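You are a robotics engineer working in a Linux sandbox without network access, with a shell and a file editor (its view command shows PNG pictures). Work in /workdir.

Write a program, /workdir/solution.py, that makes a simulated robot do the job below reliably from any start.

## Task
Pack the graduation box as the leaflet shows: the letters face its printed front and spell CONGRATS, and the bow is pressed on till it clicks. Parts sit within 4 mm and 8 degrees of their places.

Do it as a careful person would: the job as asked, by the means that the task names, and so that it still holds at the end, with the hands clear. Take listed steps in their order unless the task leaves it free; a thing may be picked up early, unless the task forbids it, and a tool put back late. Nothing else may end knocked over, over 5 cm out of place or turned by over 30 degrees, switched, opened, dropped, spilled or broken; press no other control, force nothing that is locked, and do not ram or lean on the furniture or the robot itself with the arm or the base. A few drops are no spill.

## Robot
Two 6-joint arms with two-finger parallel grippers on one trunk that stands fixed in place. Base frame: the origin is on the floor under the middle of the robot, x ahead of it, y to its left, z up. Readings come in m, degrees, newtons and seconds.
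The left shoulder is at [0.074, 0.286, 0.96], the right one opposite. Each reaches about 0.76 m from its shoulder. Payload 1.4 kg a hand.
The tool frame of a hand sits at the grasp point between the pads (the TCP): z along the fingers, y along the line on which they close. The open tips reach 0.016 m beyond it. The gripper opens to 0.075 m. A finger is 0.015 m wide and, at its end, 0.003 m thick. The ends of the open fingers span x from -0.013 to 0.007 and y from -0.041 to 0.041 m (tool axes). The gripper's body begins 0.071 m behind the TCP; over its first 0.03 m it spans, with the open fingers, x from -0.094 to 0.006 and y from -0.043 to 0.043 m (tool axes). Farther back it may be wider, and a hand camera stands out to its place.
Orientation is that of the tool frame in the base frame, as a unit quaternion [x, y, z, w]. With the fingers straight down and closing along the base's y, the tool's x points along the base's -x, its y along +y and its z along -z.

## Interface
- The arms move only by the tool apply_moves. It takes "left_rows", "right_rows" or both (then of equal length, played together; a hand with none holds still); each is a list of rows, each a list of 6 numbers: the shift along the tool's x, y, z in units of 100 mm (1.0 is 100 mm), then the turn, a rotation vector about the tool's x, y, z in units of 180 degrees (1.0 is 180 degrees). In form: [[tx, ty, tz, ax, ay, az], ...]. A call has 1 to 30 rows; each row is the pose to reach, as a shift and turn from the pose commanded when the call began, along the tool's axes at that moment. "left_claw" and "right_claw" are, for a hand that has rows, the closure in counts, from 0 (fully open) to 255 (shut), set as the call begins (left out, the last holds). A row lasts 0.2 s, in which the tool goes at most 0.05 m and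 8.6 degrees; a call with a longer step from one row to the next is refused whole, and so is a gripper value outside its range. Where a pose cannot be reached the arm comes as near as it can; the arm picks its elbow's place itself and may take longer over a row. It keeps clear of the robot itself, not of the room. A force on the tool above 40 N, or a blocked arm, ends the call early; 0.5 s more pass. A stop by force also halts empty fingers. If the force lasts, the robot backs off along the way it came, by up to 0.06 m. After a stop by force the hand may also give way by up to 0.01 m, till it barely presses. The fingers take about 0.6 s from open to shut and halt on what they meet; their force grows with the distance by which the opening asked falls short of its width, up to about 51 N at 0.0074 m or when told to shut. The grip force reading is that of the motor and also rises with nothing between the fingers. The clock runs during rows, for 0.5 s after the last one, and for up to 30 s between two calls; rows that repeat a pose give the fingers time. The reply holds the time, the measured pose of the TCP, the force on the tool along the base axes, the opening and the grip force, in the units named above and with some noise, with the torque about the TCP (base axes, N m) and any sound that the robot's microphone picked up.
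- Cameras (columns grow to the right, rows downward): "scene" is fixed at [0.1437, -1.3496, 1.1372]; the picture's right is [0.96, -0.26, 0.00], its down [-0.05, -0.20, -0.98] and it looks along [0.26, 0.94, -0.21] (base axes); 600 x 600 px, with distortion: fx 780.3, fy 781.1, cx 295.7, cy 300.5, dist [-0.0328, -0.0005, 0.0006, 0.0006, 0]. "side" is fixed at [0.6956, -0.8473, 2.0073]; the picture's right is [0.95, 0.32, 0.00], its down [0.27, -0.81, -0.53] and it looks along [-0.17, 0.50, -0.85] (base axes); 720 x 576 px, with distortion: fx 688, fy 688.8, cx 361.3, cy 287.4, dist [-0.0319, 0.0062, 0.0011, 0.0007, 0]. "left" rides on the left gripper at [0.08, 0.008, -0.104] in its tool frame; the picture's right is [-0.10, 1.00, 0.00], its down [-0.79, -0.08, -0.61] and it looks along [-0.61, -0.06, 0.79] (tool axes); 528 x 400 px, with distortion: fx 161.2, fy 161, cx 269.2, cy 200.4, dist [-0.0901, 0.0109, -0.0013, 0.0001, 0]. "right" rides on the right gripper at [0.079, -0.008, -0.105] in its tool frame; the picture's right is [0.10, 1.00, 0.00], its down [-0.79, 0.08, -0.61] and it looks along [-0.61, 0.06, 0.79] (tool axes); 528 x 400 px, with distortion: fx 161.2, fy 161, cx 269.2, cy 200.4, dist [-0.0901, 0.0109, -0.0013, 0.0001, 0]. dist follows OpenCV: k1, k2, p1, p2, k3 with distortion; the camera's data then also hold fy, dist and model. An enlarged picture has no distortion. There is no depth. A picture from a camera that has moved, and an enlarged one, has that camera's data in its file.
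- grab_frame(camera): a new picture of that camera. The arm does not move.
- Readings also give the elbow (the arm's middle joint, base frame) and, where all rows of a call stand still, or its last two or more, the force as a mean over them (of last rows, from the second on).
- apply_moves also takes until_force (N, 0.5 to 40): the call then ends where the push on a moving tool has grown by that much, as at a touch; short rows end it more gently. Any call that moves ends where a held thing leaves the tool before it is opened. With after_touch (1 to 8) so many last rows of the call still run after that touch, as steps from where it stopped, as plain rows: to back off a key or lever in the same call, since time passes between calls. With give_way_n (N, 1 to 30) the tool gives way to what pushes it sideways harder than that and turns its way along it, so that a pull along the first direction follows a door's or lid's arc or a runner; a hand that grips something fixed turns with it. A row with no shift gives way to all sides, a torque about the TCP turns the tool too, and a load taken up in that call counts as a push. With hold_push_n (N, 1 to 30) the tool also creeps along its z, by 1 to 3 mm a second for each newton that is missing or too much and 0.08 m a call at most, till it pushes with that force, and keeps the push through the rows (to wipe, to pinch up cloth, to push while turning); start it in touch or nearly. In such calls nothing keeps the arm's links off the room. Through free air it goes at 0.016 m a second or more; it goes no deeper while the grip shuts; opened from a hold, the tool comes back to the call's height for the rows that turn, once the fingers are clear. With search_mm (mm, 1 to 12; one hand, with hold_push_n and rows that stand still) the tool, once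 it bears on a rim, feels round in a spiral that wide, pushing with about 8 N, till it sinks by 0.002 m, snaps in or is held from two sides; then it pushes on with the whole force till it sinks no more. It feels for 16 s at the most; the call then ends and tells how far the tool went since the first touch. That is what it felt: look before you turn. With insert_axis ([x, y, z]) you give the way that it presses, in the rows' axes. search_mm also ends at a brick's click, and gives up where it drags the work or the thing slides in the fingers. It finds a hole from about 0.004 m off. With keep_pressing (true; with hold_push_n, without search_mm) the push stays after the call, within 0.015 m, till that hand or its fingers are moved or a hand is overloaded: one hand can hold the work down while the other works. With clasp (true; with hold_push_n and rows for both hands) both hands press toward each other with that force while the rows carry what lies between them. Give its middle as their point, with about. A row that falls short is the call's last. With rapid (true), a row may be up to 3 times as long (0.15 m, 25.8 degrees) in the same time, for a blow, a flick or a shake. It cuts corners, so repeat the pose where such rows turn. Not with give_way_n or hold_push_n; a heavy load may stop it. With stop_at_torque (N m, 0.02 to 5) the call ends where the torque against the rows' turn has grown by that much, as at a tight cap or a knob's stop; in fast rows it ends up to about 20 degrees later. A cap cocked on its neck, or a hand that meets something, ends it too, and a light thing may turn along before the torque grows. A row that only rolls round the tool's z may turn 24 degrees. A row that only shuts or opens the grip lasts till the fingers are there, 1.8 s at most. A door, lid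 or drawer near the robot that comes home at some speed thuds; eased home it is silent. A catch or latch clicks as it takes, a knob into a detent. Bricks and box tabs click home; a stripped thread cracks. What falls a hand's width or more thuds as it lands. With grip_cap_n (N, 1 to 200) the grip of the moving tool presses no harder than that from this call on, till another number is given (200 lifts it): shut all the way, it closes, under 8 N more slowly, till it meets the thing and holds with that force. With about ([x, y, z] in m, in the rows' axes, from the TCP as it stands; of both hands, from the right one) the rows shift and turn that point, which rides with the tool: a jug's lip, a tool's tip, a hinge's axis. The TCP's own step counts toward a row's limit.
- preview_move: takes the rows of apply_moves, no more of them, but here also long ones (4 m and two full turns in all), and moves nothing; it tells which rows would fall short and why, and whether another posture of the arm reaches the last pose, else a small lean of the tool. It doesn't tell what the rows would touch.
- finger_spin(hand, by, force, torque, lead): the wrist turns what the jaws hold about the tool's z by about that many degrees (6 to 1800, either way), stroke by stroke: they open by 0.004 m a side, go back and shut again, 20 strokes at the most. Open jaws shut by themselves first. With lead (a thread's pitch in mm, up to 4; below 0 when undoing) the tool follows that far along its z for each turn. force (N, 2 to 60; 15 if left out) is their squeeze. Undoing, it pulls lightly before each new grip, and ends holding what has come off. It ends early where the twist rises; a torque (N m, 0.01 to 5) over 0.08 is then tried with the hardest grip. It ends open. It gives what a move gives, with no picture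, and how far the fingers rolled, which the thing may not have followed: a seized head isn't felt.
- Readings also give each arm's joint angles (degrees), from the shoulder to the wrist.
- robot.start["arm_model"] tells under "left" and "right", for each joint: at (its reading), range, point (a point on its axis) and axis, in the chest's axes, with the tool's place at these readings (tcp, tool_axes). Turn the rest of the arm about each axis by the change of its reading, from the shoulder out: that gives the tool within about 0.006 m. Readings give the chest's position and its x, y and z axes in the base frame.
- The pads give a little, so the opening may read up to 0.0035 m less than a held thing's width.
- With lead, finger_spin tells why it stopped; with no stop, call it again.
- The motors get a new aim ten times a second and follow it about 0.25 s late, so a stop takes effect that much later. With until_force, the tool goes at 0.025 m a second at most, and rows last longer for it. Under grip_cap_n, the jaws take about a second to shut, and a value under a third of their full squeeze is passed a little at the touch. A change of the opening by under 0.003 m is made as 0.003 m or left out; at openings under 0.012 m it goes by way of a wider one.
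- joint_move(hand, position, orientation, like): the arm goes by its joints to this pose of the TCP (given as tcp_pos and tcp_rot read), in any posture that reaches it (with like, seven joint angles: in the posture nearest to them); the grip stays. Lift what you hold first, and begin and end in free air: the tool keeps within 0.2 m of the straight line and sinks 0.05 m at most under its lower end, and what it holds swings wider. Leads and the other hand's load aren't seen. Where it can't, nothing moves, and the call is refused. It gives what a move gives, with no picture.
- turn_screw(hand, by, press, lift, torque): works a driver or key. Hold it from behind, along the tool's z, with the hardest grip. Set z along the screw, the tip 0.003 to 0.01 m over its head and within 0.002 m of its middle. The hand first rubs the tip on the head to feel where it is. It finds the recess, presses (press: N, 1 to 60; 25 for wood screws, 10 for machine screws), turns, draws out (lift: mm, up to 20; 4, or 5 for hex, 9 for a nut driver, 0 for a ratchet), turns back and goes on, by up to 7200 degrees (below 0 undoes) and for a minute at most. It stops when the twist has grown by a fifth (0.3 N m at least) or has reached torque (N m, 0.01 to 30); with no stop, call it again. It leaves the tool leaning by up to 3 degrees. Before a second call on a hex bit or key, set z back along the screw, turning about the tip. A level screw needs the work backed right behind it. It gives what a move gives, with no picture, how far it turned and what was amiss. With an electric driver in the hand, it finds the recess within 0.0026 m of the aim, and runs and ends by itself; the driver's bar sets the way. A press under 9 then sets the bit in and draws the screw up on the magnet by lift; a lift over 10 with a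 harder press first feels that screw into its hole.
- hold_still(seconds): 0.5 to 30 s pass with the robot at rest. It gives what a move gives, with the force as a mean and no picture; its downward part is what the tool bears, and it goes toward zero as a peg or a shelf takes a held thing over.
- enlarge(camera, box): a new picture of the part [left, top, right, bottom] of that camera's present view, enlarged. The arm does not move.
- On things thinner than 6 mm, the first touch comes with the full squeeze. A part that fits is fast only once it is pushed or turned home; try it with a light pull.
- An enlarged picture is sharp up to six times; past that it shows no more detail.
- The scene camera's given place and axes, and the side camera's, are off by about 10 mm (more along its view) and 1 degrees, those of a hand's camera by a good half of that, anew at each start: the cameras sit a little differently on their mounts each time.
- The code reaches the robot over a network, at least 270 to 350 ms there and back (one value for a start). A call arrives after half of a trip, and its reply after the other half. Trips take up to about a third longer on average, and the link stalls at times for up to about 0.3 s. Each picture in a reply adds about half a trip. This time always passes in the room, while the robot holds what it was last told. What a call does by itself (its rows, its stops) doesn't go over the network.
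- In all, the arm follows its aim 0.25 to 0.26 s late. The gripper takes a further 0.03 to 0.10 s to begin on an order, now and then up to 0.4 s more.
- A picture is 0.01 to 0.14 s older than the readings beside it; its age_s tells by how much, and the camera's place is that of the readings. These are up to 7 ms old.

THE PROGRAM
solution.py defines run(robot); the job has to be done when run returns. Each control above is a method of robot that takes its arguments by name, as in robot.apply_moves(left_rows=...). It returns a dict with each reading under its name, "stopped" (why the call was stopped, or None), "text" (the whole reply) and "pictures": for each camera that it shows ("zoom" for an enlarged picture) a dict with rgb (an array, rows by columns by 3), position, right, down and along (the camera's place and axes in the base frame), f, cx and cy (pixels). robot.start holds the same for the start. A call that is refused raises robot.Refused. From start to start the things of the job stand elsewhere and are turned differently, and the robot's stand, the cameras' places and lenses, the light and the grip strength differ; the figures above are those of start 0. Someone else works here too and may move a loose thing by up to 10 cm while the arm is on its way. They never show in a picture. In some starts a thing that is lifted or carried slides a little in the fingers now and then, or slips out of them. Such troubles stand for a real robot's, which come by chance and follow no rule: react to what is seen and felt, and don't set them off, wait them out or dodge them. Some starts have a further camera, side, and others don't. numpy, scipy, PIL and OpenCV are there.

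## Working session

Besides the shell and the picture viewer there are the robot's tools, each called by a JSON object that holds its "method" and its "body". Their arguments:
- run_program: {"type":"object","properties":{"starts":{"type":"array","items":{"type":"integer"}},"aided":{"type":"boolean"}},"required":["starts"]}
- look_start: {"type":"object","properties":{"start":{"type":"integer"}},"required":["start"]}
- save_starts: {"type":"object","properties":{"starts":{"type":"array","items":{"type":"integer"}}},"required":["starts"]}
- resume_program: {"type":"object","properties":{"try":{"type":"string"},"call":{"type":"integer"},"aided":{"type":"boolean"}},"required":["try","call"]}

Start 0 reads:
clock: 0.0
left_tcp_pos: [0.2734, 0.0382, 0.9507]
left_tcp_rot: [0.008, 1.0, -0.001, 0.014]
left_force: [0.7, 1.0, -0.2]
left_moment: [-0.01, 0.0, 0.0]
left_finger_gap: 0.075
left_gripper_force: 0.2
left_joint angles: [46.1, 20.1, 0.0, 87.2, 71.5, 91.0, 45.2]
left_elbow: [0.1371, 0.2203, 1.208]
right_tcp_pos: [0.2147, -0.5106, 0.9853]
right_tcp_rot: [0.008, 1.0, -0.001, -0.009]
right_force: [0.1, 0.0, 0.0]
right_moment: [-0.02, 0.02, 0.0]
right_finger_gap: 0.075
right_gripper_force: 0.0
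right_joint angles: [-46.3, 4.5, 0.0, 98.9, 77.3, 90.8, -45.4]
right_elbow: [0.0879, -0.3292, 1.2229]
chest position: [-0.0001, -0.0, 0.96]
chest axes: [[1.0, 0.0, 0.0], [0.0, 1.0, 0.0], [0.0, 0.0, 1.0]]
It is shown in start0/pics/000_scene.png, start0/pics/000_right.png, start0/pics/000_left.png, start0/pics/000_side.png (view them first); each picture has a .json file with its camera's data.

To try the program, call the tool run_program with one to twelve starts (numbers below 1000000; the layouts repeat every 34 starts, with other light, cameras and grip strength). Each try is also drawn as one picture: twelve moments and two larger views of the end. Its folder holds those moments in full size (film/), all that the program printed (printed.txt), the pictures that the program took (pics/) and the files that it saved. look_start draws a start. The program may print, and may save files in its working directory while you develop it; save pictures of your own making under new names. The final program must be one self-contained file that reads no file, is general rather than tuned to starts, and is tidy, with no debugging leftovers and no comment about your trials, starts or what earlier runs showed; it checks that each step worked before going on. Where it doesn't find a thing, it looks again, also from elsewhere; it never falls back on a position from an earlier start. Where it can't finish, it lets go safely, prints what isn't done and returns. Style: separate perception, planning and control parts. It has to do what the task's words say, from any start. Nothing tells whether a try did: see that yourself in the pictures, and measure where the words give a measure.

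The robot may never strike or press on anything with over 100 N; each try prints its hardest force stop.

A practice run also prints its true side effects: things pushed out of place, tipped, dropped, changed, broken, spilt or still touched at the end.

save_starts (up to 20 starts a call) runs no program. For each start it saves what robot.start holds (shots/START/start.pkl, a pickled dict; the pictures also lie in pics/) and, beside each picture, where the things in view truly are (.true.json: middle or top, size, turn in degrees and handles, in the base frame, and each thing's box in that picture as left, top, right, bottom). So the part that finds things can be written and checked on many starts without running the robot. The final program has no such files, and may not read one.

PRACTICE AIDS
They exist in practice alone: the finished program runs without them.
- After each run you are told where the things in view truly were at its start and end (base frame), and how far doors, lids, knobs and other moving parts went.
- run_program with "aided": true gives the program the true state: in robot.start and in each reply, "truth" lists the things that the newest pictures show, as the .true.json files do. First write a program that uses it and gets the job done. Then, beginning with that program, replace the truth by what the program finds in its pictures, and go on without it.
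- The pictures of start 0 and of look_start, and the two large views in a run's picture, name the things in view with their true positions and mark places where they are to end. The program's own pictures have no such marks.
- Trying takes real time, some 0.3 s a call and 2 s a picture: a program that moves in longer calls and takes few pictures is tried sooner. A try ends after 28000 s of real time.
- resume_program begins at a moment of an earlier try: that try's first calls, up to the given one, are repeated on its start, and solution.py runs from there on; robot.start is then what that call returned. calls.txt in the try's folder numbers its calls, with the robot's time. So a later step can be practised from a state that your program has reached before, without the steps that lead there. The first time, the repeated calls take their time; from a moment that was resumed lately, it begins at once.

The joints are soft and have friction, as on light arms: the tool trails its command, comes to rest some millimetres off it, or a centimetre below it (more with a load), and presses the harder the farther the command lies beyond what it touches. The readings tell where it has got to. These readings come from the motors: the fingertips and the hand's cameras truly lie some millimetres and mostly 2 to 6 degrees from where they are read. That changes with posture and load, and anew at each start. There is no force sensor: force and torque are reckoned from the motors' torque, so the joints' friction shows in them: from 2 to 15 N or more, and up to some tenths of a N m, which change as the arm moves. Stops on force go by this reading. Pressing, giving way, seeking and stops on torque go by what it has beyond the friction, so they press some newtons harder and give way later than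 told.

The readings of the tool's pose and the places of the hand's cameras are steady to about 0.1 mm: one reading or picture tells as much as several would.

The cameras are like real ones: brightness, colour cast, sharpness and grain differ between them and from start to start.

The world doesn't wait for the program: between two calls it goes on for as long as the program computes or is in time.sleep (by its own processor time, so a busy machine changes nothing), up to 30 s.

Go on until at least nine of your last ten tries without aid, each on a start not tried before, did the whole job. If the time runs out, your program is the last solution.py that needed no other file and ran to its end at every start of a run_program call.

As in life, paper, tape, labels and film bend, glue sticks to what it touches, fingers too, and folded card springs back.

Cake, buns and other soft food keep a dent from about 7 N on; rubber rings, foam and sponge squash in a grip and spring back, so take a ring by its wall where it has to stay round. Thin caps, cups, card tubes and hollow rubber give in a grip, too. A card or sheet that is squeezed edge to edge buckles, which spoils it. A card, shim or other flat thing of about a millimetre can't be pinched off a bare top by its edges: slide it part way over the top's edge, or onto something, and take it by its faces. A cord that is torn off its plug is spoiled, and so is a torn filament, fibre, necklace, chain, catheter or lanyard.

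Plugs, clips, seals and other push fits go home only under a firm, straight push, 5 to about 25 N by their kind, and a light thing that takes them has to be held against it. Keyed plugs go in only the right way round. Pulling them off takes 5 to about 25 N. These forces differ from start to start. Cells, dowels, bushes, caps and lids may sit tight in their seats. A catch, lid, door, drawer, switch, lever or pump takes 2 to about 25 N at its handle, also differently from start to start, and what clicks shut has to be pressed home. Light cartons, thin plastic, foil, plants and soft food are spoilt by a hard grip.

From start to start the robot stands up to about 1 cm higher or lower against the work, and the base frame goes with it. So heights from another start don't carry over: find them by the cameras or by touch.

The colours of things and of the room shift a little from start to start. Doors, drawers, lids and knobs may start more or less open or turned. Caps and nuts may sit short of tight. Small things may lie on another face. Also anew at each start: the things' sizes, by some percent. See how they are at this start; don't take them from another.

```bash
cd /workdir; ls -laR . | head -60; cat start0/pics/*.json; nproc; free -g; python3 -V; pip list 2>/dev/null
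```

```text
.:
total 16
drwxr-xr-x  4 agent agent 4096 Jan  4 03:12 .
drwxr-xr-x 22 root  root  4096 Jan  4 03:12 ..
drwxr-xr-x  2 agent agent 4096 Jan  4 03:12 pics
drwxr-xr-x  3 agent agent 4096 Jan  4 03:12 start0

./pics:
total 8
drwxr-xr-x 2 agent agent 4096 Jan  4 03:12 .
drwxr-xr-x 4 agent agent 4096 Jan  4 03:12 ..

./start0:
total 12
drwxr-xr-x 3 agent agent 4096 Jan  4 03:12 .
drwxr-xr-x 4 agent agent 4096 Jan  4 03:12 ..
drwxr-xr-x 2 agent agent 4096 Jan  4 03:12 pics

./start0/pics:
total 1556
drwxr-xr-x 2 agent agent   4096 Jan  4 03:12 .
drwxr-xr-x 3 agent agent   4096 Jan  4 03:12 ..
-rw-r--r-- 1 agent agent    277 Jan  1  1970 000_left.json
-rw-r--r-- 1 agent agent 323193 Jan  1  1970 000_left.png
-rw-r--r-- 1 agent agent    277 Jan  1  1970 000_right.json
-rw-r--r-- 1 agent agent 270623 Jan  1  1970 000_right.png
-rw-r--r-- 1 agent agent    278 Jan  1  1970 000_scene.json
-rw-r--r-- 1 agent agent 463551 Jan  1  1970 000_scene.png
-rw-r--r-- 1 agent agent    274 Jan  1  1970 000_side.json
-rw-r--r-- 1 agent agent 500855 Jan  1  1970 000_side.png
{"position": [0.1909, 0.0471, 1.0522], "right": [0.1128, 0.9936, -0.0011], "down": [0.7691, -0.0866, 0.6332], "along": [0.6292, -0.0723, -0.7739], "f": 161.2, "cx": 269.2, "cy": 200.4, "fy": 161.0, "dist": [-0.0901, 0.0109, -0.0013, 0.0001, 0], "model": "radial", "age_s": 0.1}{"position": [0.1372, -0.5174, 1.093], "right": [-0.0817, 0.9966, -0.0012], "down": [0.7995, 0.0663, 0.597], "along": [0.5951, 0.0478, -0.8022], "f": 161.2, "cx": 269.2, "cy": 200.4, "fy": 161.0, "dist": [-0.0901, 0.0109, -0.0013, 0.0001, 0], "model": "radial", "age_s": 0.101}{"position": [0.1437, -1.3496, 1.1372], "right": [0.9649, -0.2624, 0.0], "down": [-0.0541, -0.1989, -0.9785], "along": [0.2568, 0.9442, -0.2061], "f": 780.3, "cx": 295.7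, "cy": 300.5, "fy": 781.1, "dist": [-0.0328, -0.0005, 0.0006, 0.0006, 0], "model": "radial", "age_s": 0.098}{"position": [0.6956, -0.8473, 2.0073], "right": [0.9468, 0.3217, 0.0], "down": [0.2736, -0.8053, -0.5259], "along": [-0.1692, 0.498, -0.8505], "f": 688.0, "cx": 361.3, "cy": 287.4, "fy": 688.8, "dist": [-0.0319, 0.0062, 0.0011, 0.0007, 0], "model": "radial", "age_s": 0.11}2
               total        used        free      shared  buff/cache   available
Mem:               3           0           3           0           0           3
Swap:              0           0           0
Python 3.13.15
```

View /workdir/start0/pics/000_scene.png

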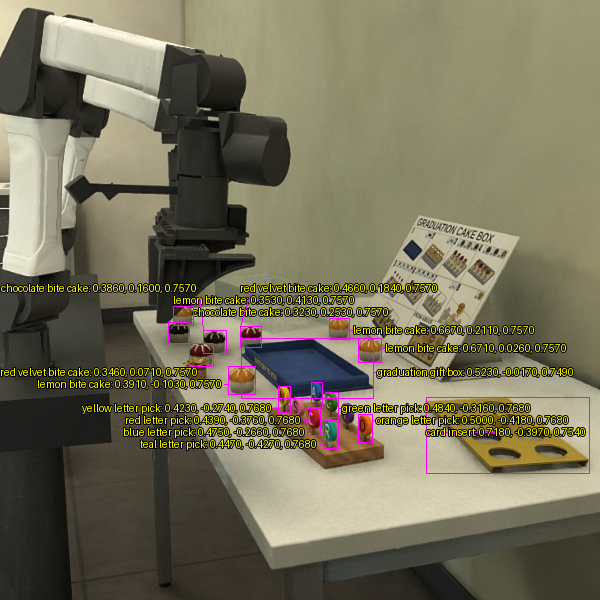

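View /workdir/start0/pics/000_side.png

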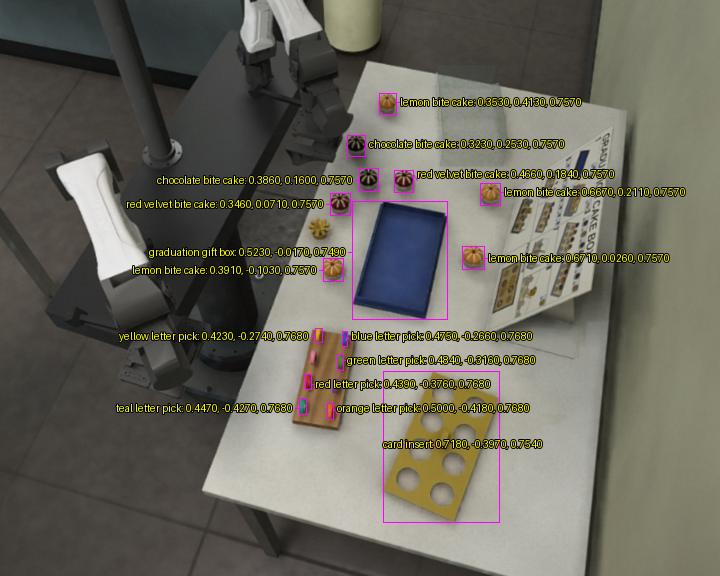

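View /workdir/start0/pics/000_left.png

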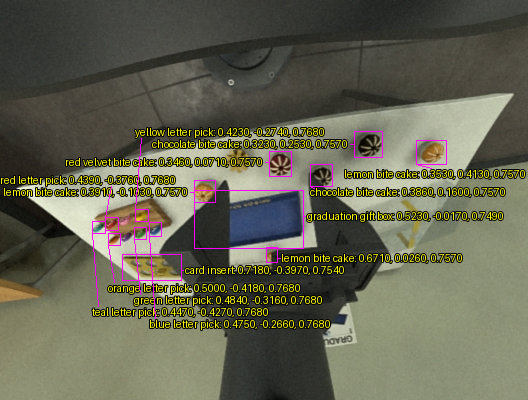

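View /workdir/start0/pics/000_right.png

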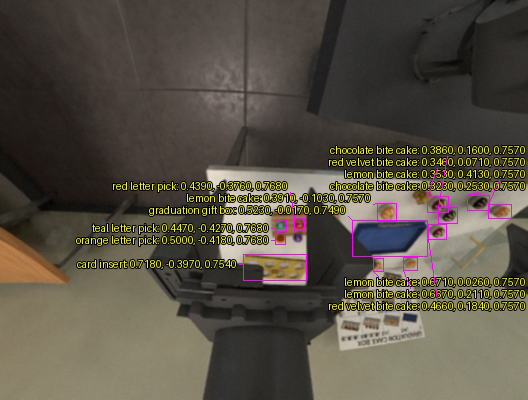

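{"method": "save_starts", "body": {"starts": [0,1,2,3,4,5,6,7,8,9,10,11,12,13,14,15,16,17,18,19]}}

```text
shots/0: start.pkl, pics/000_scene.true.json, pics/000_right.true.json, pics/000_left.true.json, pics/000_side.true.json
shots/1: start.pkl, pics/000_scene.true.json, pics/000_right.true.json, pics/000_left.true.json, pics/000_side.true.json
shots/2: start.pkl, pics/000_scene.true.json, pics/000_right.true.json, pics/000_left.true.json, pics/000_side.true.json
shots/3: start.pkl, pics/000_scene.true.json, pics/000_right.true.json, pics/000_left.true.json, pics/000_side.true.json
shots/4: start.pkl, pics/000_scene.true.json, pics/000_right.true.json, pics/000_left.true.json, pics/000_side.true.json
shots/5: start.pkl, pics/000_scene.true.json, pics/000_right.true.json, pics/000_left.true.json, pics/000_side.true.json
shots/6: start.pkl, pics/000_scene.true.json, pics/000_right.true.json, pics/000_left.true.json, pics/000_side.true.json
shots/7: start.pkl, pics/000_scene.true.json, pics/000_right.true.json, pics/000_left.true.json, pics/000_side.true.json
shots/8: start.pkl, pics/000_scene.true.json, pics/000_right.true.json, pics/000_left.true.json, pics/000_side.true.json
shots/9: start.pkl, pics/000_scene.true.json, pics/000_right.true.json, pics/000_left.true.json, pics/000_side.true.json
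shots/10: start.pkl, pics/000_scene.true.json, pics/000_right.true.json, pics/000_left.true.json, pics/000_side.true.json
shots/11: start.pkl, pics/000_scene.true.json, pics/000_right.true.json, pics/000_left.true.json, pics/000_side.true.json
shots/12: start.pkl, pics/000_scene.true.json, pics/000_right.true.json, pics/000_left.true.json, pics/000_side.true.json
shots/13: start.pkl, pics/000_scene.true.json, pics/000_right.true.json, pics/000_left.true.json, pics/000_side.true.json
shots/14: start.pkl, pics/000_scene.true.json, pics/000_right.true.json, pics/000_left.true.json, pics/000_side.true.json
shots/15: start.pkl, pics/000_scene.true.json, pics/000_right.true.json, pics/000_left.true.json, pics/000_side.true.json
shots/16: start.pkl, pics/000_scene.true.json, pics/000_right.true.json, pics/000_left.true.json, pics/000_side.true.json
shots/17: start.pkl, pics/000_scene.true.json, pics/000_right.true.json, pics/000_left.true.json, pics/000_side.true.json
shots/18: start.pkl, pics/000_scene.true.json, pics/000_right.true.json, pics/000_left.true.json, pics/000_side.true.json
shots/19: start.pkl, pics/000_scene.true.json, pics/000_right.true.json, pics/000_left.true.json, pics/000_side.true.json
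```

```bash
cd /workdir; cat > solution.py <<'EOF'
import numpy as np, cv2
def run(robot):
    s=robot.start
    print({k:v for k,v in s.items() if k not in('pictures',)})
    for cam,box in (('scene',[370,200,540,370]),('scene',[400,210,500,310]),('scene',[380,280,480,380]),('scene',[440,230,530,320]),('scene',[230,320,400,490]),('scene',[150,260,320,430]),('side',[470,120,640,350]),('side',[420,60,540,180]),('side',[280,320,400,440])):
        r=robot.enlarge(camera=cam,box=box)
        print(r['text'], r['pictures']['zoom']['rgb'].shape, {k:v for k,v in r['pictures']['zoom'].items() if k!='rgb'})
EOF
python3 -c "import cv2, scipy, numpy, PIL; print(cv2.__version__, scipy.__version__, numpy.__version__)"; python3 -c "import matplotlib"; python3 -c "import torch"; python3 -c "import sklearn"; which gcc g++ cc
```

```text
4.12.0 1.16.1 2.3.5Traceback (most recent call last):
  File "<string>", line 1, in <module>
    import matplotlib
ModuleNotFoundError: No module named 'matplotlib'
Traceback (most recent call last):
  File "<string>", line 1, in <module>
    import torch
ModuleNotFoundError: No module named 'torch'
Traceback (most recent call last):
  File "<string>", line 1, in <module>
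    import sklearn
ModuleNotFoundError: No module named 'sklearn'
which: no gcc in (/usr/local/sbin:/usr/local/bin:/usr/sbin:/usr/bin:/sbin:/bin)
which: no g++ in (/usr/local/sbin:/usr/local/bin:/usr/sbin:/usr/bin:/sbin:/bin)
which: no cc in (/usr/local/sbin:/usr/local/bin:/usr/sbin:/usr/bin:/sbin:/bin)
```

{"method": "run_program", "body": {"starts": [0], "aided": true}}

```text
start 0: the program ran to its end; ended at 5 s after 9 calls; force stops 0; side effects: none; picture: runs/002_start0/film.png
truly, at the start (base frame, m): graduation gift box middle [0.523, -0.017, 0.749], turned -85.0 degrees; card insert middle [0.718, -0.397, 0.754], turned 85.0 degrees; chocolate bite cake middle [0.323, 0.253, 0.757], turned 151.0 degrees; lemon bite cake middle [0.353, 0.413, 0.757], turned -170.0 degrees; red velvet bite cake middle [0.346, 0.071, 0.757], turned 27.0 degrees; lemon bite cake middle [0.671, 0.026, 0.757], turned -50.0 degrees; lemon bite cake middle [0.667, 0.211, 0.757], turned -75.0 degrees; red velvet bite cake middle [0.466, 0.184, 0.757], turned 36.0 degrees; lemon bite cake middle [0.391, -0.103, 0.757], turned 171.0 degrees; chocolate bite cake middle [0.386, 0.16, 0.757], turned 86.0 degrees; red letter pick middle [0.439, -0.376, 0.768], turned -81.0 degrees; orange letter pick middle [0.5, -0.418, 0.768], turned -81.0 degrees; yellow letter pick middle [0.423, -0.274, 0.768], turned -81.0 degrees; green letter pick middle [0.484, -0.316, 0.768], turned -81.0 degrees; teal letter pick middle [0.447, -0.427, 0.768], turned -81.0 degrees; blue letter pick middle [0.475, -0.266, 0.768], turned -81.0 degrees
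truly, at the end (base frame, m): graduation gift box middle [0.523, -0.017, 0.749], turned -85.0 degrees; card insert middle [0.718, -0.397, 0.754], turned 85.0 degrees; chocolate bite cake middle [0.323, 0.253, 0.757], turned 151.0 degrees; lemon bite cake middle [0.353, 0.413, 0.757], turned -170.0 degrees; red velvet bite cake middle [0.346, 0.071, 0.757], turned 27.0 degrees; lemon bite cake middle [0.671, 0.026, 0.757], turned -50.0 degrees; lemon bite cake middle [0.667, 0.211, 0.757], turned -75.0 degrees; red velvet bite cake middle [0.466, 0.184, 0.757], turned 36.0 degrees; lemon bite cake middle [0.391, -0.103, 0.757], turned 171.0 degrees; chocolate bite cake middle [0.386, 0.16, 0.757], turned 86.0 degrees; red letter pick middle [0.439, -0.376, 0.768], turned -81.0 degrees; orange letter pick middle [0.5, -0.418, 0.768], turned -81.0 degrees; yellow letter pick middle [0.423, -0.274, 0.768], turned -81.0 degrees; green letter pick middle [0.484, -0.316, 0.768], turned -81.0 degrees; teal letter pick middle [0.447, -0.427, 0.768], turned -81.0 degrees; blue letter pick middle [0.475, -0.266, 0.768], turned -81.0 degrees
1989, -0.9785]), 'along': array([ 0.2568,  0.9442, -0.2061]), 'f': 2741.8, 'cx': -261.3, 'cy': 354.9, 'age_s': 0.085}
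5.97 times; it has an f, cx and cy of its own (600, 600, 3) {'position': array([ 0.1437, -1.3496,  1.1372]), 'right': array([ 0.9649, -0.2624,  0.    ]), 'down': array([-0.0541, -0.1989, -0.9785]), 'along': array([ 0.2568,  0.9442, -0.2061]), 'f': 4661.1, 'cx': -623.2, 'cy': 542.4, 'age_s': 0.097}
5.98 times; it has an f, cx and cy of its own (600, 600, 3) {'position': array([ 0.1437, -1.3496,  1.1372]), 'right': array([ 0.9649, -0.2624,  0.    ]), 'down': array([-0.0541, -0.1989, -0.9785]), 'along': array([ 0.2568,  0.9442, -0.2061]), 'f': 4668.8, 'cx': -504.5, 'cy': 123.3, 'age_s': 0.109}
6.63 times; it has an f, cx and cy of its own (600, 600, 3) {'position': array([ 0.1437, -1.3496,  1.1372]), 'right': array([ 0.9649, -0.2624,  0.    ]), 'down': array([-0.0541, -0.1989, -0.9785]), 'along': array([ 0.2568,  0.9442, -0.2061]), 'f': 5169.6, 'cx': -956.8, 'cy': 469.5, 'age_s': 0.107}
3.52 times; it has an f, cx and cy of its own (600, 600, 3) {'position': array([ 0.1437, -1.3496,  1.1372]), 'right': array([ 0.9649, -0.2624,  0.    ]), 'down': array([-0.0541, -0.1989, -0.9785]), 'along': array([ 0.2568,  0.9442, -0.2061]), 'f': 2748.4, 'cx': 231.9, 'cy': -68.6, 'age_s': 0.085}
3.52 times; it has an f, cx and cy of its own (600, 600, 3) {'position': array([ 0.1437, -1.3496,  1.1372]), 'right': array([ 0.9649, -0.2624,  0.    ]), 'down': array([-0.0541, -0.1989, -0.9785]), 'along': array([ 0.2568,  0.9442, -0.2061]), 'f': 2748.4, 'cx': 514.4, 'cy': 143.0, 'age_s': 0.097}
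2.50 times; it has an f, cx and cy of its own (579, 720, 3) {'position': array([ 0.6956, -0.8473,  2.0073]), 'right': array([0.9468, 0.3217, 0.    ]), 'down': array([ 0.2736, -0.8053, -0.5259]), 'along': array([-0.1692,  0.498 , -0.8505]), 'f': 1721.7, 'cx': -127.2, 'cy': 421.7, 'age_s': 0.097}
4.77 times; it has an f, cx and cy of its own (579, 720, 3) {'position': array([ 0.6956, -0.8473,  2.0073]), 'right': array([0.9468, 0.3217, 0.    ]), 'down': array([ 0.2736, -0.8053, -0.5259]), 'along': array([-0.1692,  0.498 , -0.8505]), 'f': 3284.8, 'cx': -209.3, 'cy': 1091.6, 'age_s': 0.086}
4.82 times; it has an f, cx and cy of its own (579, 720, 3) {'position': array([ 0.6956, -0.8473,  2.0073]), 'right': array([0.9468, 0.3217, 0.    ]), 'down': array([ 0.2736, -0.8053, -0.5259]), 'along': array([-0.1692,  0.498 , -0.8505]), 'f': 3316.3, 'cx': 462.8, 'cy': -157.2, 'age_s': 0.107}
```

```bash
cd /workdir; ls -R runs/002_start0; cat runs/002_start0/printed.txt | head -80; cat shots/0/pics/000_side.true.json
```

```text
runs/002_start0:
calls.txt
film
film.png
pics
printed.txt
solution.py

runs/002_start0/film:
00_0s.png
01_0s.png
02_0s.png
03_0s.png
04_0s.png
05_0s.png
06_5s.png
07_5s.png
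08_5s.png
09_5s.png
10_5s.png
11_5s.png

runs/002_start0/pics:
000_left.json
000_left.png
000_right.json
000_right.png
000_scene.json
000_scene.png
000_side.json
000_side.png
001_zoom.json
001_zoom.png
002_zoom.json
002_zoom.png
003_zoom.json
003_zoom.png
004_zoom.json
004_zoom.png
005_zoom.json
005_zoom.png
006_zoom.json
006_zoom.png
007_zoom.json
007_zoom.png
008_zoom.json
008_zoom.png
009_zoom.json
009_zoom.png
{'stopped': None, 'text': 'clock: 0.0\nleft_tcp_pos: [0.2734, 0.0382, 0.9507]\nleft_tcp_rot: [0.008, 1.0, -0.001, 0.014]\nleft_force: [0.7, 1.0, -0.2]\nleft_moment: [-0.01, 0.0, 0.0]\nleft_finger_gap: 0.075\nleft_gripper_force: 0.2\nleft_joint angles: [46.1, 20.1, 0.0, 87.2, 71.5, 91.0, 45.2]\nleft_elbow: [0.1371, 0.2203, 1.208]\nright_tcp_pos: [0.2147, -0.5106, 0.9853]\nright_tcp_rot: [0.008, 1.0, -0.001, -0.009]\nright_force: [0.1, 0.0, 0.0]\nright_moment: [-0.02, 0.02, 0.0]\nright_finger_gap: 0.075\nright_gripper_force: 0.0\nright_joint angles: [-46.3, 4.5, 0.0, 98.9, 77.3, 90.8, -45.4]\nright_elbow: [0.0879, -0.3292, 1.2229]\nchest position: [-0.0001, -0.0, 0.96]\nchest axes: [[1.0, 0.0, 0.0], [0.0, 1.0, 0.0], [0.0, 0.0, 1.0]]', 'clock': 0.0, 'left_tcp_pos': [0.2734, 0.0382, 0.9507], 'left_tcp_rot': [0.008, 1.0, -0.001, 0.014], 'left_force': [0.7, 1.0, -0.2], 'left_moment': [-0.01, 0.0, 0.0], 'left_finger_gap': 0.075, 'left_gripper_force': 0.2, 'left_joint angles': [46.1, 20.1, 0.0, 87.2, 71.5, 91.0, 45.2], 'left_elbow': [0.1371, 0.2203, 1.208], 'right_tcp_pos': [0.2147, -0.5106, 0.9853], 'right_tcp_rot': [0.008, 1.0, -0.001, -0.009], 'right_force': [0.1, 0.0, 0.0], 'right_moment': [-0.02, 0.02, 0.0], 'right_finger_gap': 0.075, 'right_gripper_force': 0.0, 'right_joint angles': [-46.3, 4.5, 0.0, 98.9, 77.3, 90.8, -45.4], 'right_elbow': [0.0879, -0.3292, 1.2229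], 'chest position': [-0.0001, -0.0, 0.96], 'chest axes': [[1.0, 0.0, 0.0], [0.0, 1.0, 0.0], [0.0, 0.0, 1.0]], 'truth': [{'name': 'graduation gift box', 'centre': [0.523, -0.017, 0.749], 'size': [0.277, 0.159, 0.024], 'yaw': -85.0, 'tilt': 0, 'foot_top_z': [0.737, 0.761]}, {'name': 'card insert', 'centre': [0.718, -0.397, 0.754], 'size': [0.258, 0.139, 0.034], 'yaw': 85.0, 'tilt': 0, 'foot_top_z': [0.737, 0.771]}, {'name': 'chocolate bite cake', 'centre': [0.323, 0.253, 0.757], 'size': [0.045, 0.045, 0.039], 'yaw': 151.0, 'tilt': 0, 'foot_top_z': [0.737, 0.776]}, {'name': 'lemon bite cake', 'centre': [0.353, 0.413, 0.757], 'size': [0.045, 0.045, 0.039], 'yaw': -170.0, 'tilt': 0, 'foot_top_z': [0.737, 0.776]}, {'name': 'red velvet bite cake', 'centre': [0.346, 0.071, 0.757], 'size': [0.045, 0.045, 0.039], 'yaw': 27.0, 'tilt': 0, 'foot_top_z': [0.737, 0.776]}, {'name': 'lemon bite cake', 'centre': [0.671, 0.026, 0.757], 'size': [0.045, 0.045, 0.039], 'yaw': -50.0, 'tilt': 0, 'foot_top_z': [0.737, 0.776]}, {'name': 'lemon bite cake', 'centre': [0.667, 0.211, 0.757], 'size': [0.045, 0.045, 0.039], 'yaw': -75.0, 'tilt': 0, 'foot_top_z': [0.737, 0.776]}, {'name': 'red velvet bite cake', 'centre': [0.466, 0.184, 0.757], 'size': [0.045, 0.045, 0.039], 'yaw': 36.0, 'tilt': 0, 'foot_top_z': [0.737, 0.776]}, {'name': 'lemon bite cake', 'centre': [0.391, -0.103, 0.757], 'size': [0.045, 0.045, 0.039], 'yaw': 171.0, 'tilt': 0, 'foot_top_z': [0.737, 0.776]}, {'name': 'chocolate bite cake', 'centre': [0.386, 0.16, 0.757], 'size': [0.045, 0.045, 0.039], 'yaw': 86.0, 'tilt': 0, 'foot_top_z': [0.737, 0.776]}, {'name': 'red letter pick', 'centre': [0.439, -0.376, 0.768], 'size': [0.029, 0.008, 0.053], 'yaw': -81.0, 'tilt': 0, 'foot_top_z': [0.742, 0.795]}, {'name': 'orange letter pick', 'centre':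 [0.5, -0.418, 0.768], 'size': [0.029, 0.008, 0.053], 'yaw': -81.0, 'tilt': 0, 'foot_top_z': [0.742, 0.795]}, {'name': 'yellow letter pick', 'centre': [0.423, -0.274, 0.768], 'size': [0.029, 0.008, 0.053], 'yaw': -81.0, 'tilt': 0, 'foot_top_z': [0.742, 0.795]}, {'name': 'green letter pick', 'centre': [0.484, -0.316, 0.768], 'size': [0.029, 0.008, 0.053], 'yaw': -81.0, 'tilt': 0, 'foot_top_z': [0.742, 0.795]}, {'name': 'teal letter pick', 'centre': [0.447, -0.427, 0.768], 'size': [0.029, 0.008, 0.053], 'yaw': -81.0, 'tilt': 0, 'foot_top_z': [0.742, 0.795]}, {'name': 'blue letter pick', 'centre': [0.475, -0.266, 0.768], 'size': [0.029, 0.008, 0.053], 'yaw': -81.0, 'tilt': 0, 'foot_top_z': [0.742, 0.795]}], 'arm_model': {'left': {'at': [46.07, 20.15, 0.0, 87.19, 71.48, 91.04, 45.16], 'range': [[-148.0, 173.0], [-88.0, 118.0], [0.0, 0.0], [2.0, 175.0], [-88.0, 88.0], [2.0, 178.0], [-118.0, 118.0]], 'point': [[0.06, 0.3, -0.0409], [0.0739, 0.2856, 0.0], [0.0739, 0.2856, 0.0], [0.1369, 0.2201, 0.2478], [0.3116, 0.0388, 0.2321], [0.3401, 0.0093, 0.1589], [0.3137, 0.0377, 0.1228]], 'axis': [[0.0, 0.0, -1.0], [0.7201, 0.6938, 0.0], [0.0, 0.0, 0.0], [0.7201, 0.6938, 0.0], [0.7201, 0.6938, 0.0], [0.6937, -0.72, 0.0205], [-0.0273, 0.0022, 0.9996]], 'slides': [False, False, False, False, False, False, False], 'tcp': [0.2733, 0.0381, -0.0093], 'tool_axes': [[-0.9995, 0.0156, -0.0273], [0.0156, 0.9999, -0.0017], [0.0273, -0.0022, -0.9996]]}, 'right': {'at': [-46.33, 4.48, 0.0, 98.89, 77.3, 90.79, -45.42], 'range': [[-148.0, 173.0], [-88.0, 118.0], [0.0, 0.0], [2.0, 175.0], [-88.0, 88.0], [2.0, 178.0], [-118.0, 118.0]], 'point': [[0.06, -0.3, -0.0409], [0.0738, -0.3144, 0.0], [0.0738, -0.3144, 0.0], [0.0881, -0.3294, 0.2632], [0.2622, -0.5118, 0.2649], [0.2889, -0.5397, 0.1904], [0.261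, -0.5112, 0.1556]], 'axis': [[0.0, 0.0, 1.0], [0.7233, 0.6906, 0.0], [0.0, 0.0, 0.0], [0.7233, 0.6906, 0.0], [0.7233, 0.6906, 0.0], [-0.6905, 0.7232, 0.0118], [-0.0181, -0.001, -0.9998]], 'slides': [False, False, False, False, False, False, False], 'tcp': [0.2146, -0.5107, 0.0254], 'tool_axes': [[-0.9997, 0.0157, 0.0181], [0.0156, 0.9999, -0.0013], [-0.0181, -0.001, -0.9998]]}}}
3.51 times; it has an f, cx and cy of its own (600, 600, 3) {'position': array([ 0.1437, -1.3496,  1.1372]), 'right': array([ 0.9649, -0.2624,  0.    ]), 'down': array([-0.0541, -0.1989, -0.9785]), 'along': array([ 0.2568,  0.9442, -0.2061]), 'f': 2741.8, 'cx': -261.3, 'cy': 354.9, 'age_s': 0.085}
5.97 times; it has an f, cx and cy of its own (600, 600, 3) {'position': array([ 0.1437, -1.3496,  1.1372]), 'right': array([ 0.9649, -0.2624,  0.    ]), 'down': array([-0.0541, -0.1989, -0.9785]), 'along': array([ 0.2568,  0.9442, -0.2061]), 'f': 4661.1, 'cx': -623.2, 'cy': 542.4, 'age_s': 0.097}
5.98 times; it has an f, cx and cy of its own (600, 600, 3) {'position': array([ 0.1437, -1.3496,  1.1372]), 'right': array([ 0.9649, -0.2624,  0.    ]), 'down': array([-0.0541, -0.1989, -0.9785]), 'along': array([ 0.2568,  0.9442, -0.2061]), 'f': 4668.8, 'cx': -504.5, 'cy': 123.3, 'age_s': 0.109}
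6.63 times; it has an f, cx and cy of its own (600, 600, 3) {'position': array([ 0.1437, -1.3496,  1.1372]), 'right': array([ 0.9649, -0.2624,  0.    ]), 'down': array([-0.0541, -0.1989, -0.9785]), 'along': array([ 0.2568,  0.9442, -0.2061]), 'f': 5169.6, 'cx': -956.8, 'cy': 469.5, 'age_s': 0.107}
3.52 times; it has an f, cx and cy of its own (600, 600, 3) {'position': array([ 0.1437, -1.3496,  1.1372]), 'right': array([ 0.9649, -0.2624,  0.    ]), 'down': array([-0.0541, -0.1989, -0.9785]), 'along': array([ 0.2568,  0.9442, -0.2061]), 'f': 2748.4, 'cx': 231.9, 'cy': -68.6, 'age_s': 0.085}
3.52 times; it has an f, cx and cy of its own (600, 600, 3) {'position': array([ 0.1437, -1.3496,  1.1372]), 'right': array([ 0.9649, -0.2624,  0.    ]), 'down': array([-0.0541, -0.1989, -0.9785]), 'along': array([ 0.2568,  0.9442, -0.2061]), 'f': 2748.4, 'cx': 514.4, 'cy': 143.0, 'age_s': 0.097}
2.50 times; it has an f, cx and cy of its own (579, 720, 3) {'position': array([ 0.6956, -0.8473,  2.0073]), 'right': array([0.9468, 0.3217, 0.    ]), 'down': array([ 0.2736, -0.8053, -0.5259]), 'along': array([-0.1692,  0.498 , -0.8505]), 'f': 1721.7, 'cx': -127.2, 'cy': 421.7, 'age_s': 0.097}
4.77 times; it has an f, cx and cy of its own (579, 720, 3) {'position': array([ 0.6956, -0.8473,  2.0073]), 'right': array([0.9468, 0.3217, 0.    ]), 'down': array([ 0.2736, -0.8053, -0.5259]), 'along': array([-0.1692,  0.498 , -0.8505]), 'f': 3284.8, 'cx': -209.3, 'cy': 1091.6, 'age_s': 0.086}
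4.82 times; it has an f, cx and cy of its own (579, 720, 3) {'position': array([ 0.6956, -0.8473,  2.0073]), 'right': array([0.9468, 0.3217, 0.    ]), 'down': array([ 0.2736, -0.8053, -0.5259]), 'along': array([-0.1692,  0.498 , -0.8505]), 'f': 3316.3, 'cx': 462.8, 'cy': -157.2, 'age_s': 0.107}
{"time_s": 0.0, "things": [{"name": "graduation gift box", "centre": [0.523, -0.017, 0.749], "size": [0.277, 0.159, 0.024], "yaw": -85.0, "tilt": 0, "foot_top_z": [0.737, 0.761], "box": [352, 201, 447, 319]}, {"name": "card insert", "centre": [0.718, -0.397, 0.754], "size": [0.258, 0.139, 0.034], "yaw": 85.0, "tilt": 0, "foot_top_z": [0.737, 0.771], "box": [383, 371, 499, 522]}, {"name": "chocolate bite cake", "centre": [0.323, 0.253, 0.757], "size": [0.045, 0.045, 0.039], "yaw": 151.0, "tilt": 0, "foot_top_z": [0.737, 0.776], "box": [347, 135, 365, 156]}, {"name": "lemon bite cake", "centre": [0.353, 0.413, 0.757], "size": [0.045, 0.045, 0.039], "yaw": -170.0, "tilt": 0, "foot_top_z": [0.737, 0.776], "box": [379, 93, 396, 114]}, {"name": "red velvet bite cake", "centre": [0.346, 0.071, 0.757], "size": [0.045, 0.045, 0.039], "yaw": 27.0, "tilt": 0, "foot_top_z": [0.737, 0.776], "box": [330, 193, 350, 215]}, {"name": "lemon bite cake", "centre": [0.671, 0.026, 0.757], "size": [0.045, 0.045, 0.039], "yaw": -50.0, "tilt": 0, "foot_top_z": [0.737, 0.776], "box": [462, 246, 484, 269]}, {"name": "lemon bite cake", "centre": [0.667, 0.211, 0.757], "size": [0.045, 0.045, 0.039], "yaw": -75.0, "tilt": 0, "foot_top_z": [0.737, 0.776], "box": [480, 183, 500, 205]}, {"name": "red velvet bite cake", "centre": [0.466, 0.184, 0.757], "size": [0.045, 0.045, 0.039], "yaw": 36.0, "tilt": 0, "foot_top_z": [0.737, 0.776], "box": [394, 170, 413, 192]}, {"name": "lemon bite cake", "centre": [0.391, -0.103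, 0.757], "size": [0.045, 0.045, 0.039], "yaw": 171.0, "tilt": 0, "foot_top_z": [0.737, 0.776], "box": [323, 258, 343, 281]}, {"name": "chocolate bite cake", "centre": [0.386, 0.16, 0.757], "size": [0.045, 0.045, 0.039], "yaw": 86.0, "tilt": 0, "foot_top_z": [0.737, 0.776], "box": [359, 168, 378, 191]}, {"name": "red letter pick", "centre": [0.439, -0.376, 0.768], "size": [0.029, 0.008, 0.053], "yaw": -81.0, "tilt": 0, "foot_top_z": [0.742, 0.795], "box": [305, 374, 311, 389]}, {"name": "orange letter pick", "centre": [0.5, -0.418, 0.768], "size": [0.029, 0.008, 0.053], "yaw": -81.0, "tilt": 0, "foot_top_z": [0.742, 0.795], "box": [327, 403, 333, 419]}, {"name": "yellow letter pick", "centre": [0.423, -0.274, 0.768], "size": [0.029, 0.008, 0.053], "yaw": -81.0, "tilt": 0, "foot_top_z": [0.742, 0.795], "box": [315, 328, 322, 342]}, {"name": "green letter pick", "centre": [0.484, -0.316, 0.768], "size": [0.029, 0.008, 0.053], "yaw": -81.0, "tilt": 0, "foot_top_z": [0.742, 0.795], "box": [337, 354, 343, 370]}, {"name": "teal letter pick", "centre": [0.447, -0.427, 0.768], "size": [0.029, 0.008, 0.053], "yaw": -81.0, "tilt": 0, "foot_top_z": [0.742, 0.795], "box": [299, 398, 306, 414]}, {"name": "blue letter pick", "centre": [0.475, -0.266, 0.768], "size": [0.029, 0.008, 0.053], "yaw": -81.0, "tilt": 0, "foot_top_z": [0.742, 0.795], "box": [342, 331, 347, 346]}]}
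```

View /workdir/runs/002_start0/pics/001_zoom.png

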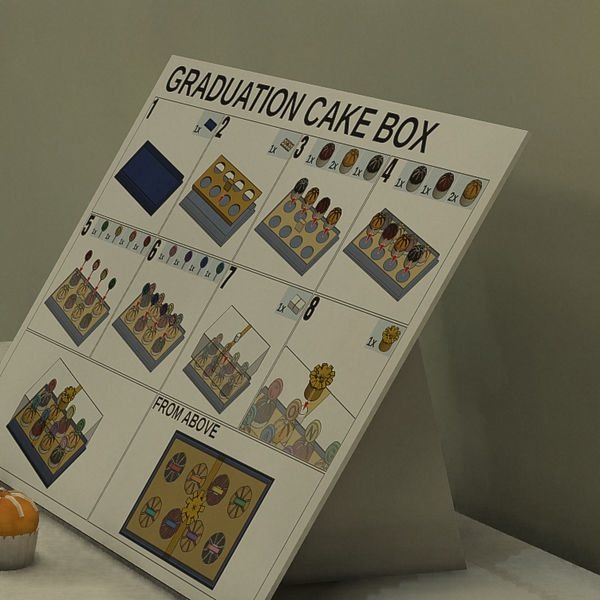

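View /workdir/runs/002_start0/pics/007_zoom.png

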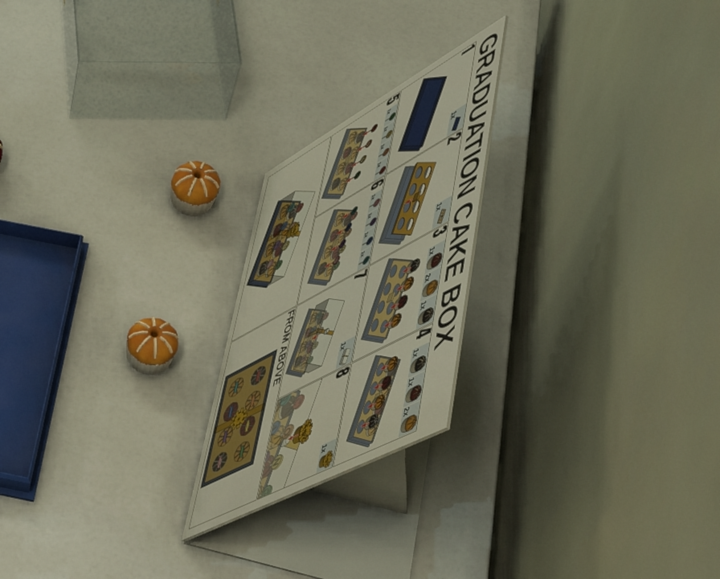

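View /workdir/runs/002_start0/pics/005_zoom.png

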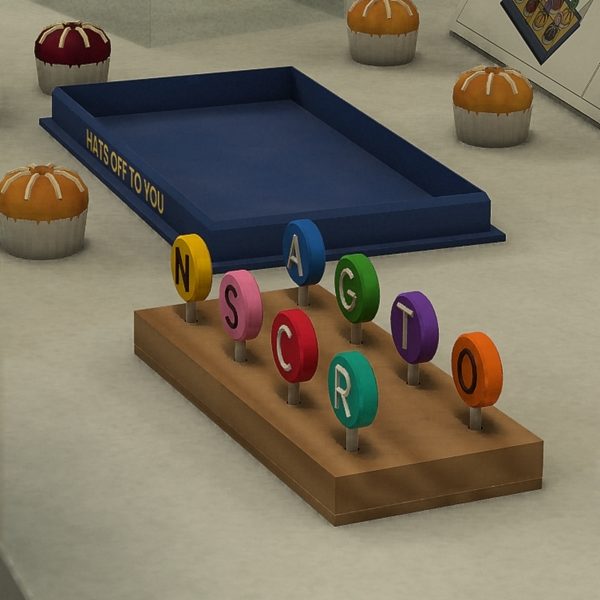

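View /workdir/runs/002_start0/pics/006_zoom.png

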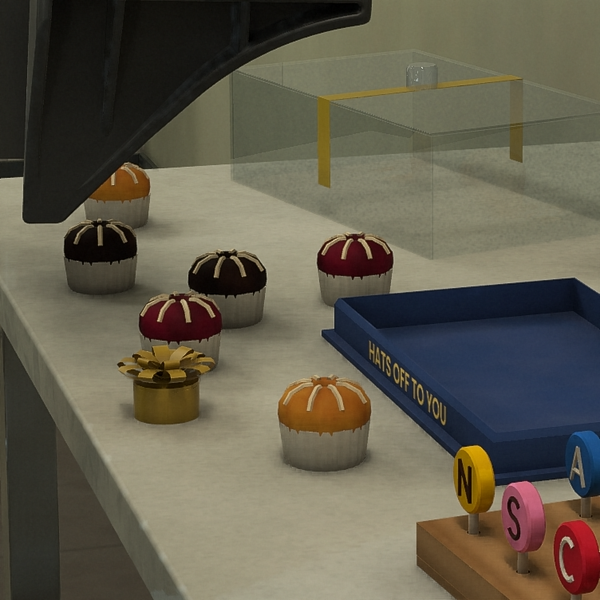

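View /workdir/runs/002_start0/film.png

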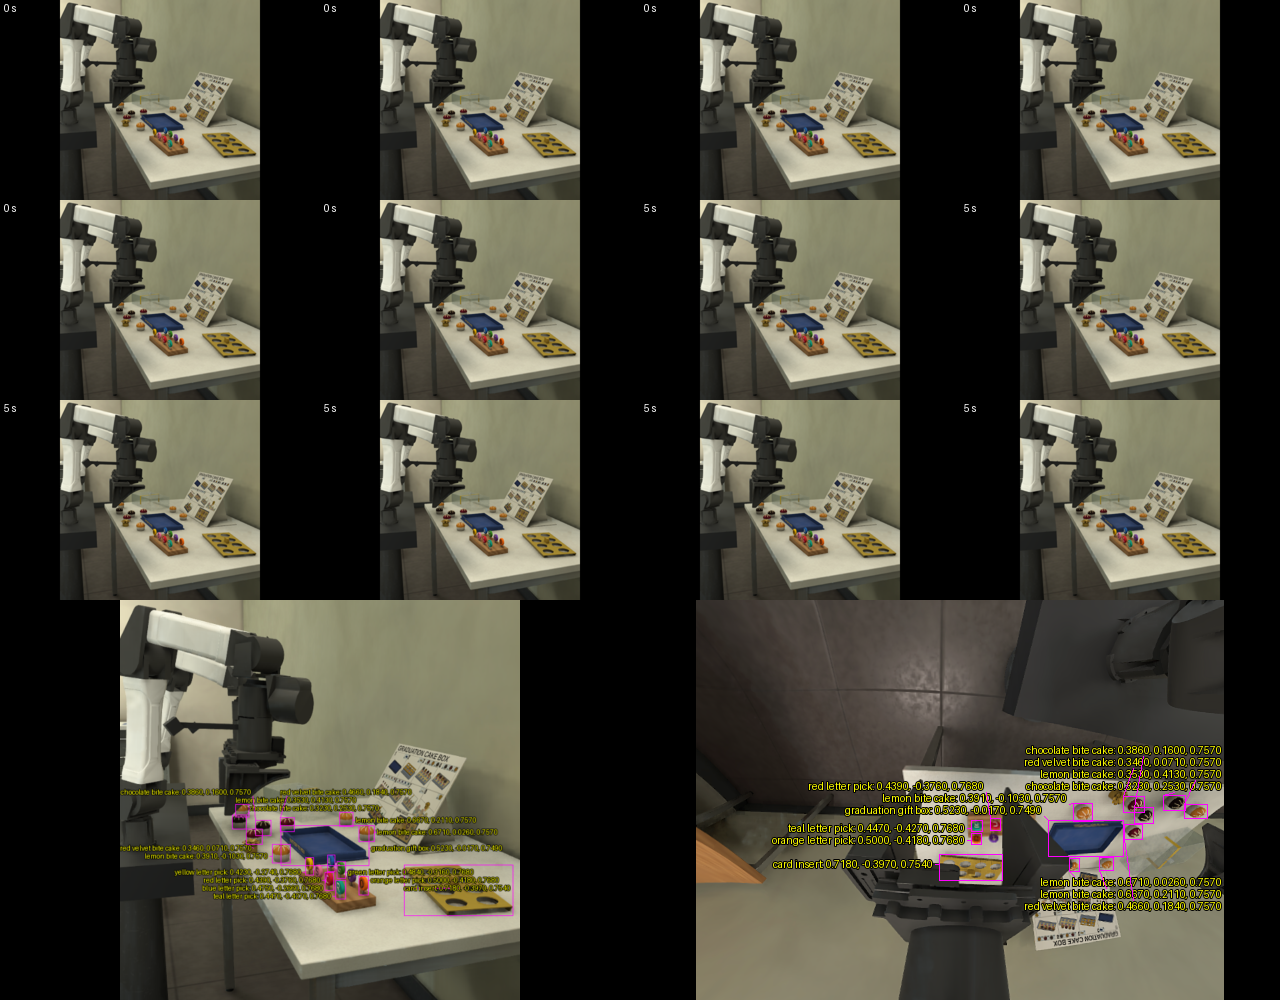

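```bash
cd /workdir; mkdir -p dev; cat > dev/mont.py <<'EOF'
import pickle, numpy as np, cv2, sys
def load(i): return pickle.load(open(f'/workdir/shots/{i}/start.pkl','rb'))
if __name__=='__main__':
    for i in range(20):
        s=load(i)
        print(i, {k:(v['rgb'].shape[:2], np.round(v['position'],2).tolist(), v['f']) for k,v in s['pictures'].items() if k in('scene','side')}, s['left_tcp_pos'], s['right_tcp_pos'])
    for cam in ('scene','side'):
      for part in range(2):
        ims=[]
        for i in range(part*10,part*10+10):
            s=load(i)
            if cam in s['pictures']:
                im=s['pictures'][cam]['rgb'][...,::-1].copy()
                im=cv2.resize(im,(480,int(480*im.shape[0]/im.shape[1])),interpolation=cv2.INTER_AREA)
                c=np.zeros((480,480,3),np.uint8); c[:im.shape[0]]=im[:480]
            else: c=np.zeros((480,480,3),np.uint8)
            cv2.putText(c,str(i),(5,25),0,1,(0,255,255),2)
            ims.append(c)
        ims+= [np.zeros_like(ims[0])]*2
        cv2.imwrite(f'/workdir/dev/m_{cam}{part}.png',np.vstack([np.hstack(ims[r*4:r*4+4]) for r in range(3)]))
EOF
python3 dev/mont.py
```

```text
0 {'scene': ((600, 600), [0.14, -1.35, 1.14], 780.3), 'side': ((576, 720), [0.7, -0.85, 2.01], 688.0)} [0.2734, 0.0382, 0.9507] [0.2147, -0.5106, 0.9853]
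1 {'scene': ((600, 600), [0.16, 0.96, 1.26], 521.1), 'side': ((576, 720), [0.62, -0.59, 1.72], 503.2)} [0.2965, 0.1606, 1.0026] [0.2659, -0.4635, 0.9958]
2 {'scene': ((600, 600), [0.18, -0.93, 1.13], 515.4), 'side': ((576, 720), [0.44, 0.75, 1.6], 604.7)} [0.3415, 0.5032, 0.9531] [0.3532, -0.1739, 0.9516]
3 {'scene': ((600, 600), [0.15, 0.93, 1.12], 446.2), 'side': ((576, 720), [0.61, 0.62, 1.7], 519.9)} [0.2813, 0.4293, 0.99] [0.2924, -0.5614, 0.9453]
4 {'scene': ((600, 600), [0.55, -1.03, 1.29], 619.4), 'side': ((576, 720), [0.01, 0.86, 1.79], 745.0)} [0.3686, 0.4586, 0.9508] [0.3612, -0.2909, 0.9474]
5 {'scene': ((600, 600), [0.48, 1.11, 1.07], 685.6), 'side': ((576, 720), [0.35, 0.64, 1.78], 600.3)} [0.3182, 0.5322, 0.9506] [0.3364, -0.5112, 0.9488]
6 {'scene': ((600, 600), [0.01, -0.86, 1.1], 649.0), 'side': ((576, 720), [0.75, 0.57, 1.71], 475.5)} [0.3532, 0.4833, 0.955] [0.328, -0.2212, 0.9522]
7 {'scene': ((600, 600), [-0.03, 1.15, 1.21], 780.3), 'side': ((576, 720), [0.17, -1.17, 1.6], 745.0)} [0.3144, 0.1267, 0.9691] [0.3609, -0.1592, 0.9463]
8 {'scene': ((600, 600), [0.28, 0.87, 1.28], 584.6), 'side': ((576, 720), [-0.01, -0.74, 1.4], 621.1)} [0.2661, 0.0737, 1.0106] [0.3519, -0.1778, 0.9557]
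9 {'scene': ((600, 600), [-0.16, 1.75, 1.3], 780.3), 'side': ((576, 720), [0.16, -0.49, 1.7], 637.9)} [0.249, 0.4766, 0.9926] [0.2728, -0.4452, 0.9655]
10 {'scene': ((600, 600), [0.0, 0.89, 1.14], 531.4), 'side': ((576, 720), [0.07, 1.45, 1.9], 745.0)} [0.3504, 0.1851, 0.9585] [0.3101, -0.1145, 0.9594]
11 {'scene': ((600, 600), [0.28, -0.89, 1.1], 497.5), 'side': ((576, 720), [0.76, 0.68, 1.62], 487.8)} [0.364, 0.4654, 0.9547] [0.3428, -0.1942, 0.9545]
12 {'scene': ((600, 600), [0.21, -0.94, 1.09], 445.5), 'side': ((576, 720), [0.04, -0.46, 1.71], 575.4)} [0.2695, -0.0462, 0.9556] [0.2581, -0.2978, 0.9808]
13 {'scene': ((600, 600), [0.05, 0.87, 1.19], 462.1), 'side': ((576, 720), [-0.22, -0.55, 2.03], 745.0)} [0.3221, 0.0826, 0.9595] [0.3038, -0.255, 0.9571]
14 {'scene': ((600, 600), [0.02, -0.89, 1.22], 693.9), 'side': ((576, 720), [0.03, -0.41, 1.76], 599.5)} [0.2627, 0.4642, 0.9757] [0.3535, -0.1763, 0.9516]
15 {'scene': ((600, 600), [0.33, -0.9, 1.15], 547.6), 'side': ((576, 720), [0.53, 0.8, 1.56], 543.9)} [0.2582, 0.4671, 1.0097] [0.3602, -0.1552, 0.9519]
16 {'scene': ((600, 600), [-0.15, 1.21, 1.18], 734.0), 'side': ((576, 720), [0.66, -0.67, 1.53], 570.8)} [0.2607, 0.0862, 0.9965] [0.3055, -0.1313, 0.9887]
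17 {'scene': ((600, 600), [0.91, -1.21, 1.43], 780.3), 'side': ((576, 720), [0.01, 0.96, 1.83], 745.0)} [0.2642, 0.4574, 0.9939] [0.3265, -0.5349, 0.9506]
18 {'scene': ((600, 600), [0.19, -1.0, 1.16], 600.4), 'side': ((576, 720), [0.65, 0.47, 1.74], 592.2)} [0.2631, 0.0679, 0.9818] [0.312, -0.2427, 1.0165]
19 {'scene': ((600, 600), [0.57, -1.01, 1.07], 780.3), 'side': ((576, 720), [0.51, -1.53, 1.83], 745.0)} [0.3562, 0.1709, 0.9481] [0.3418, -0.5043, 0.9481]
```

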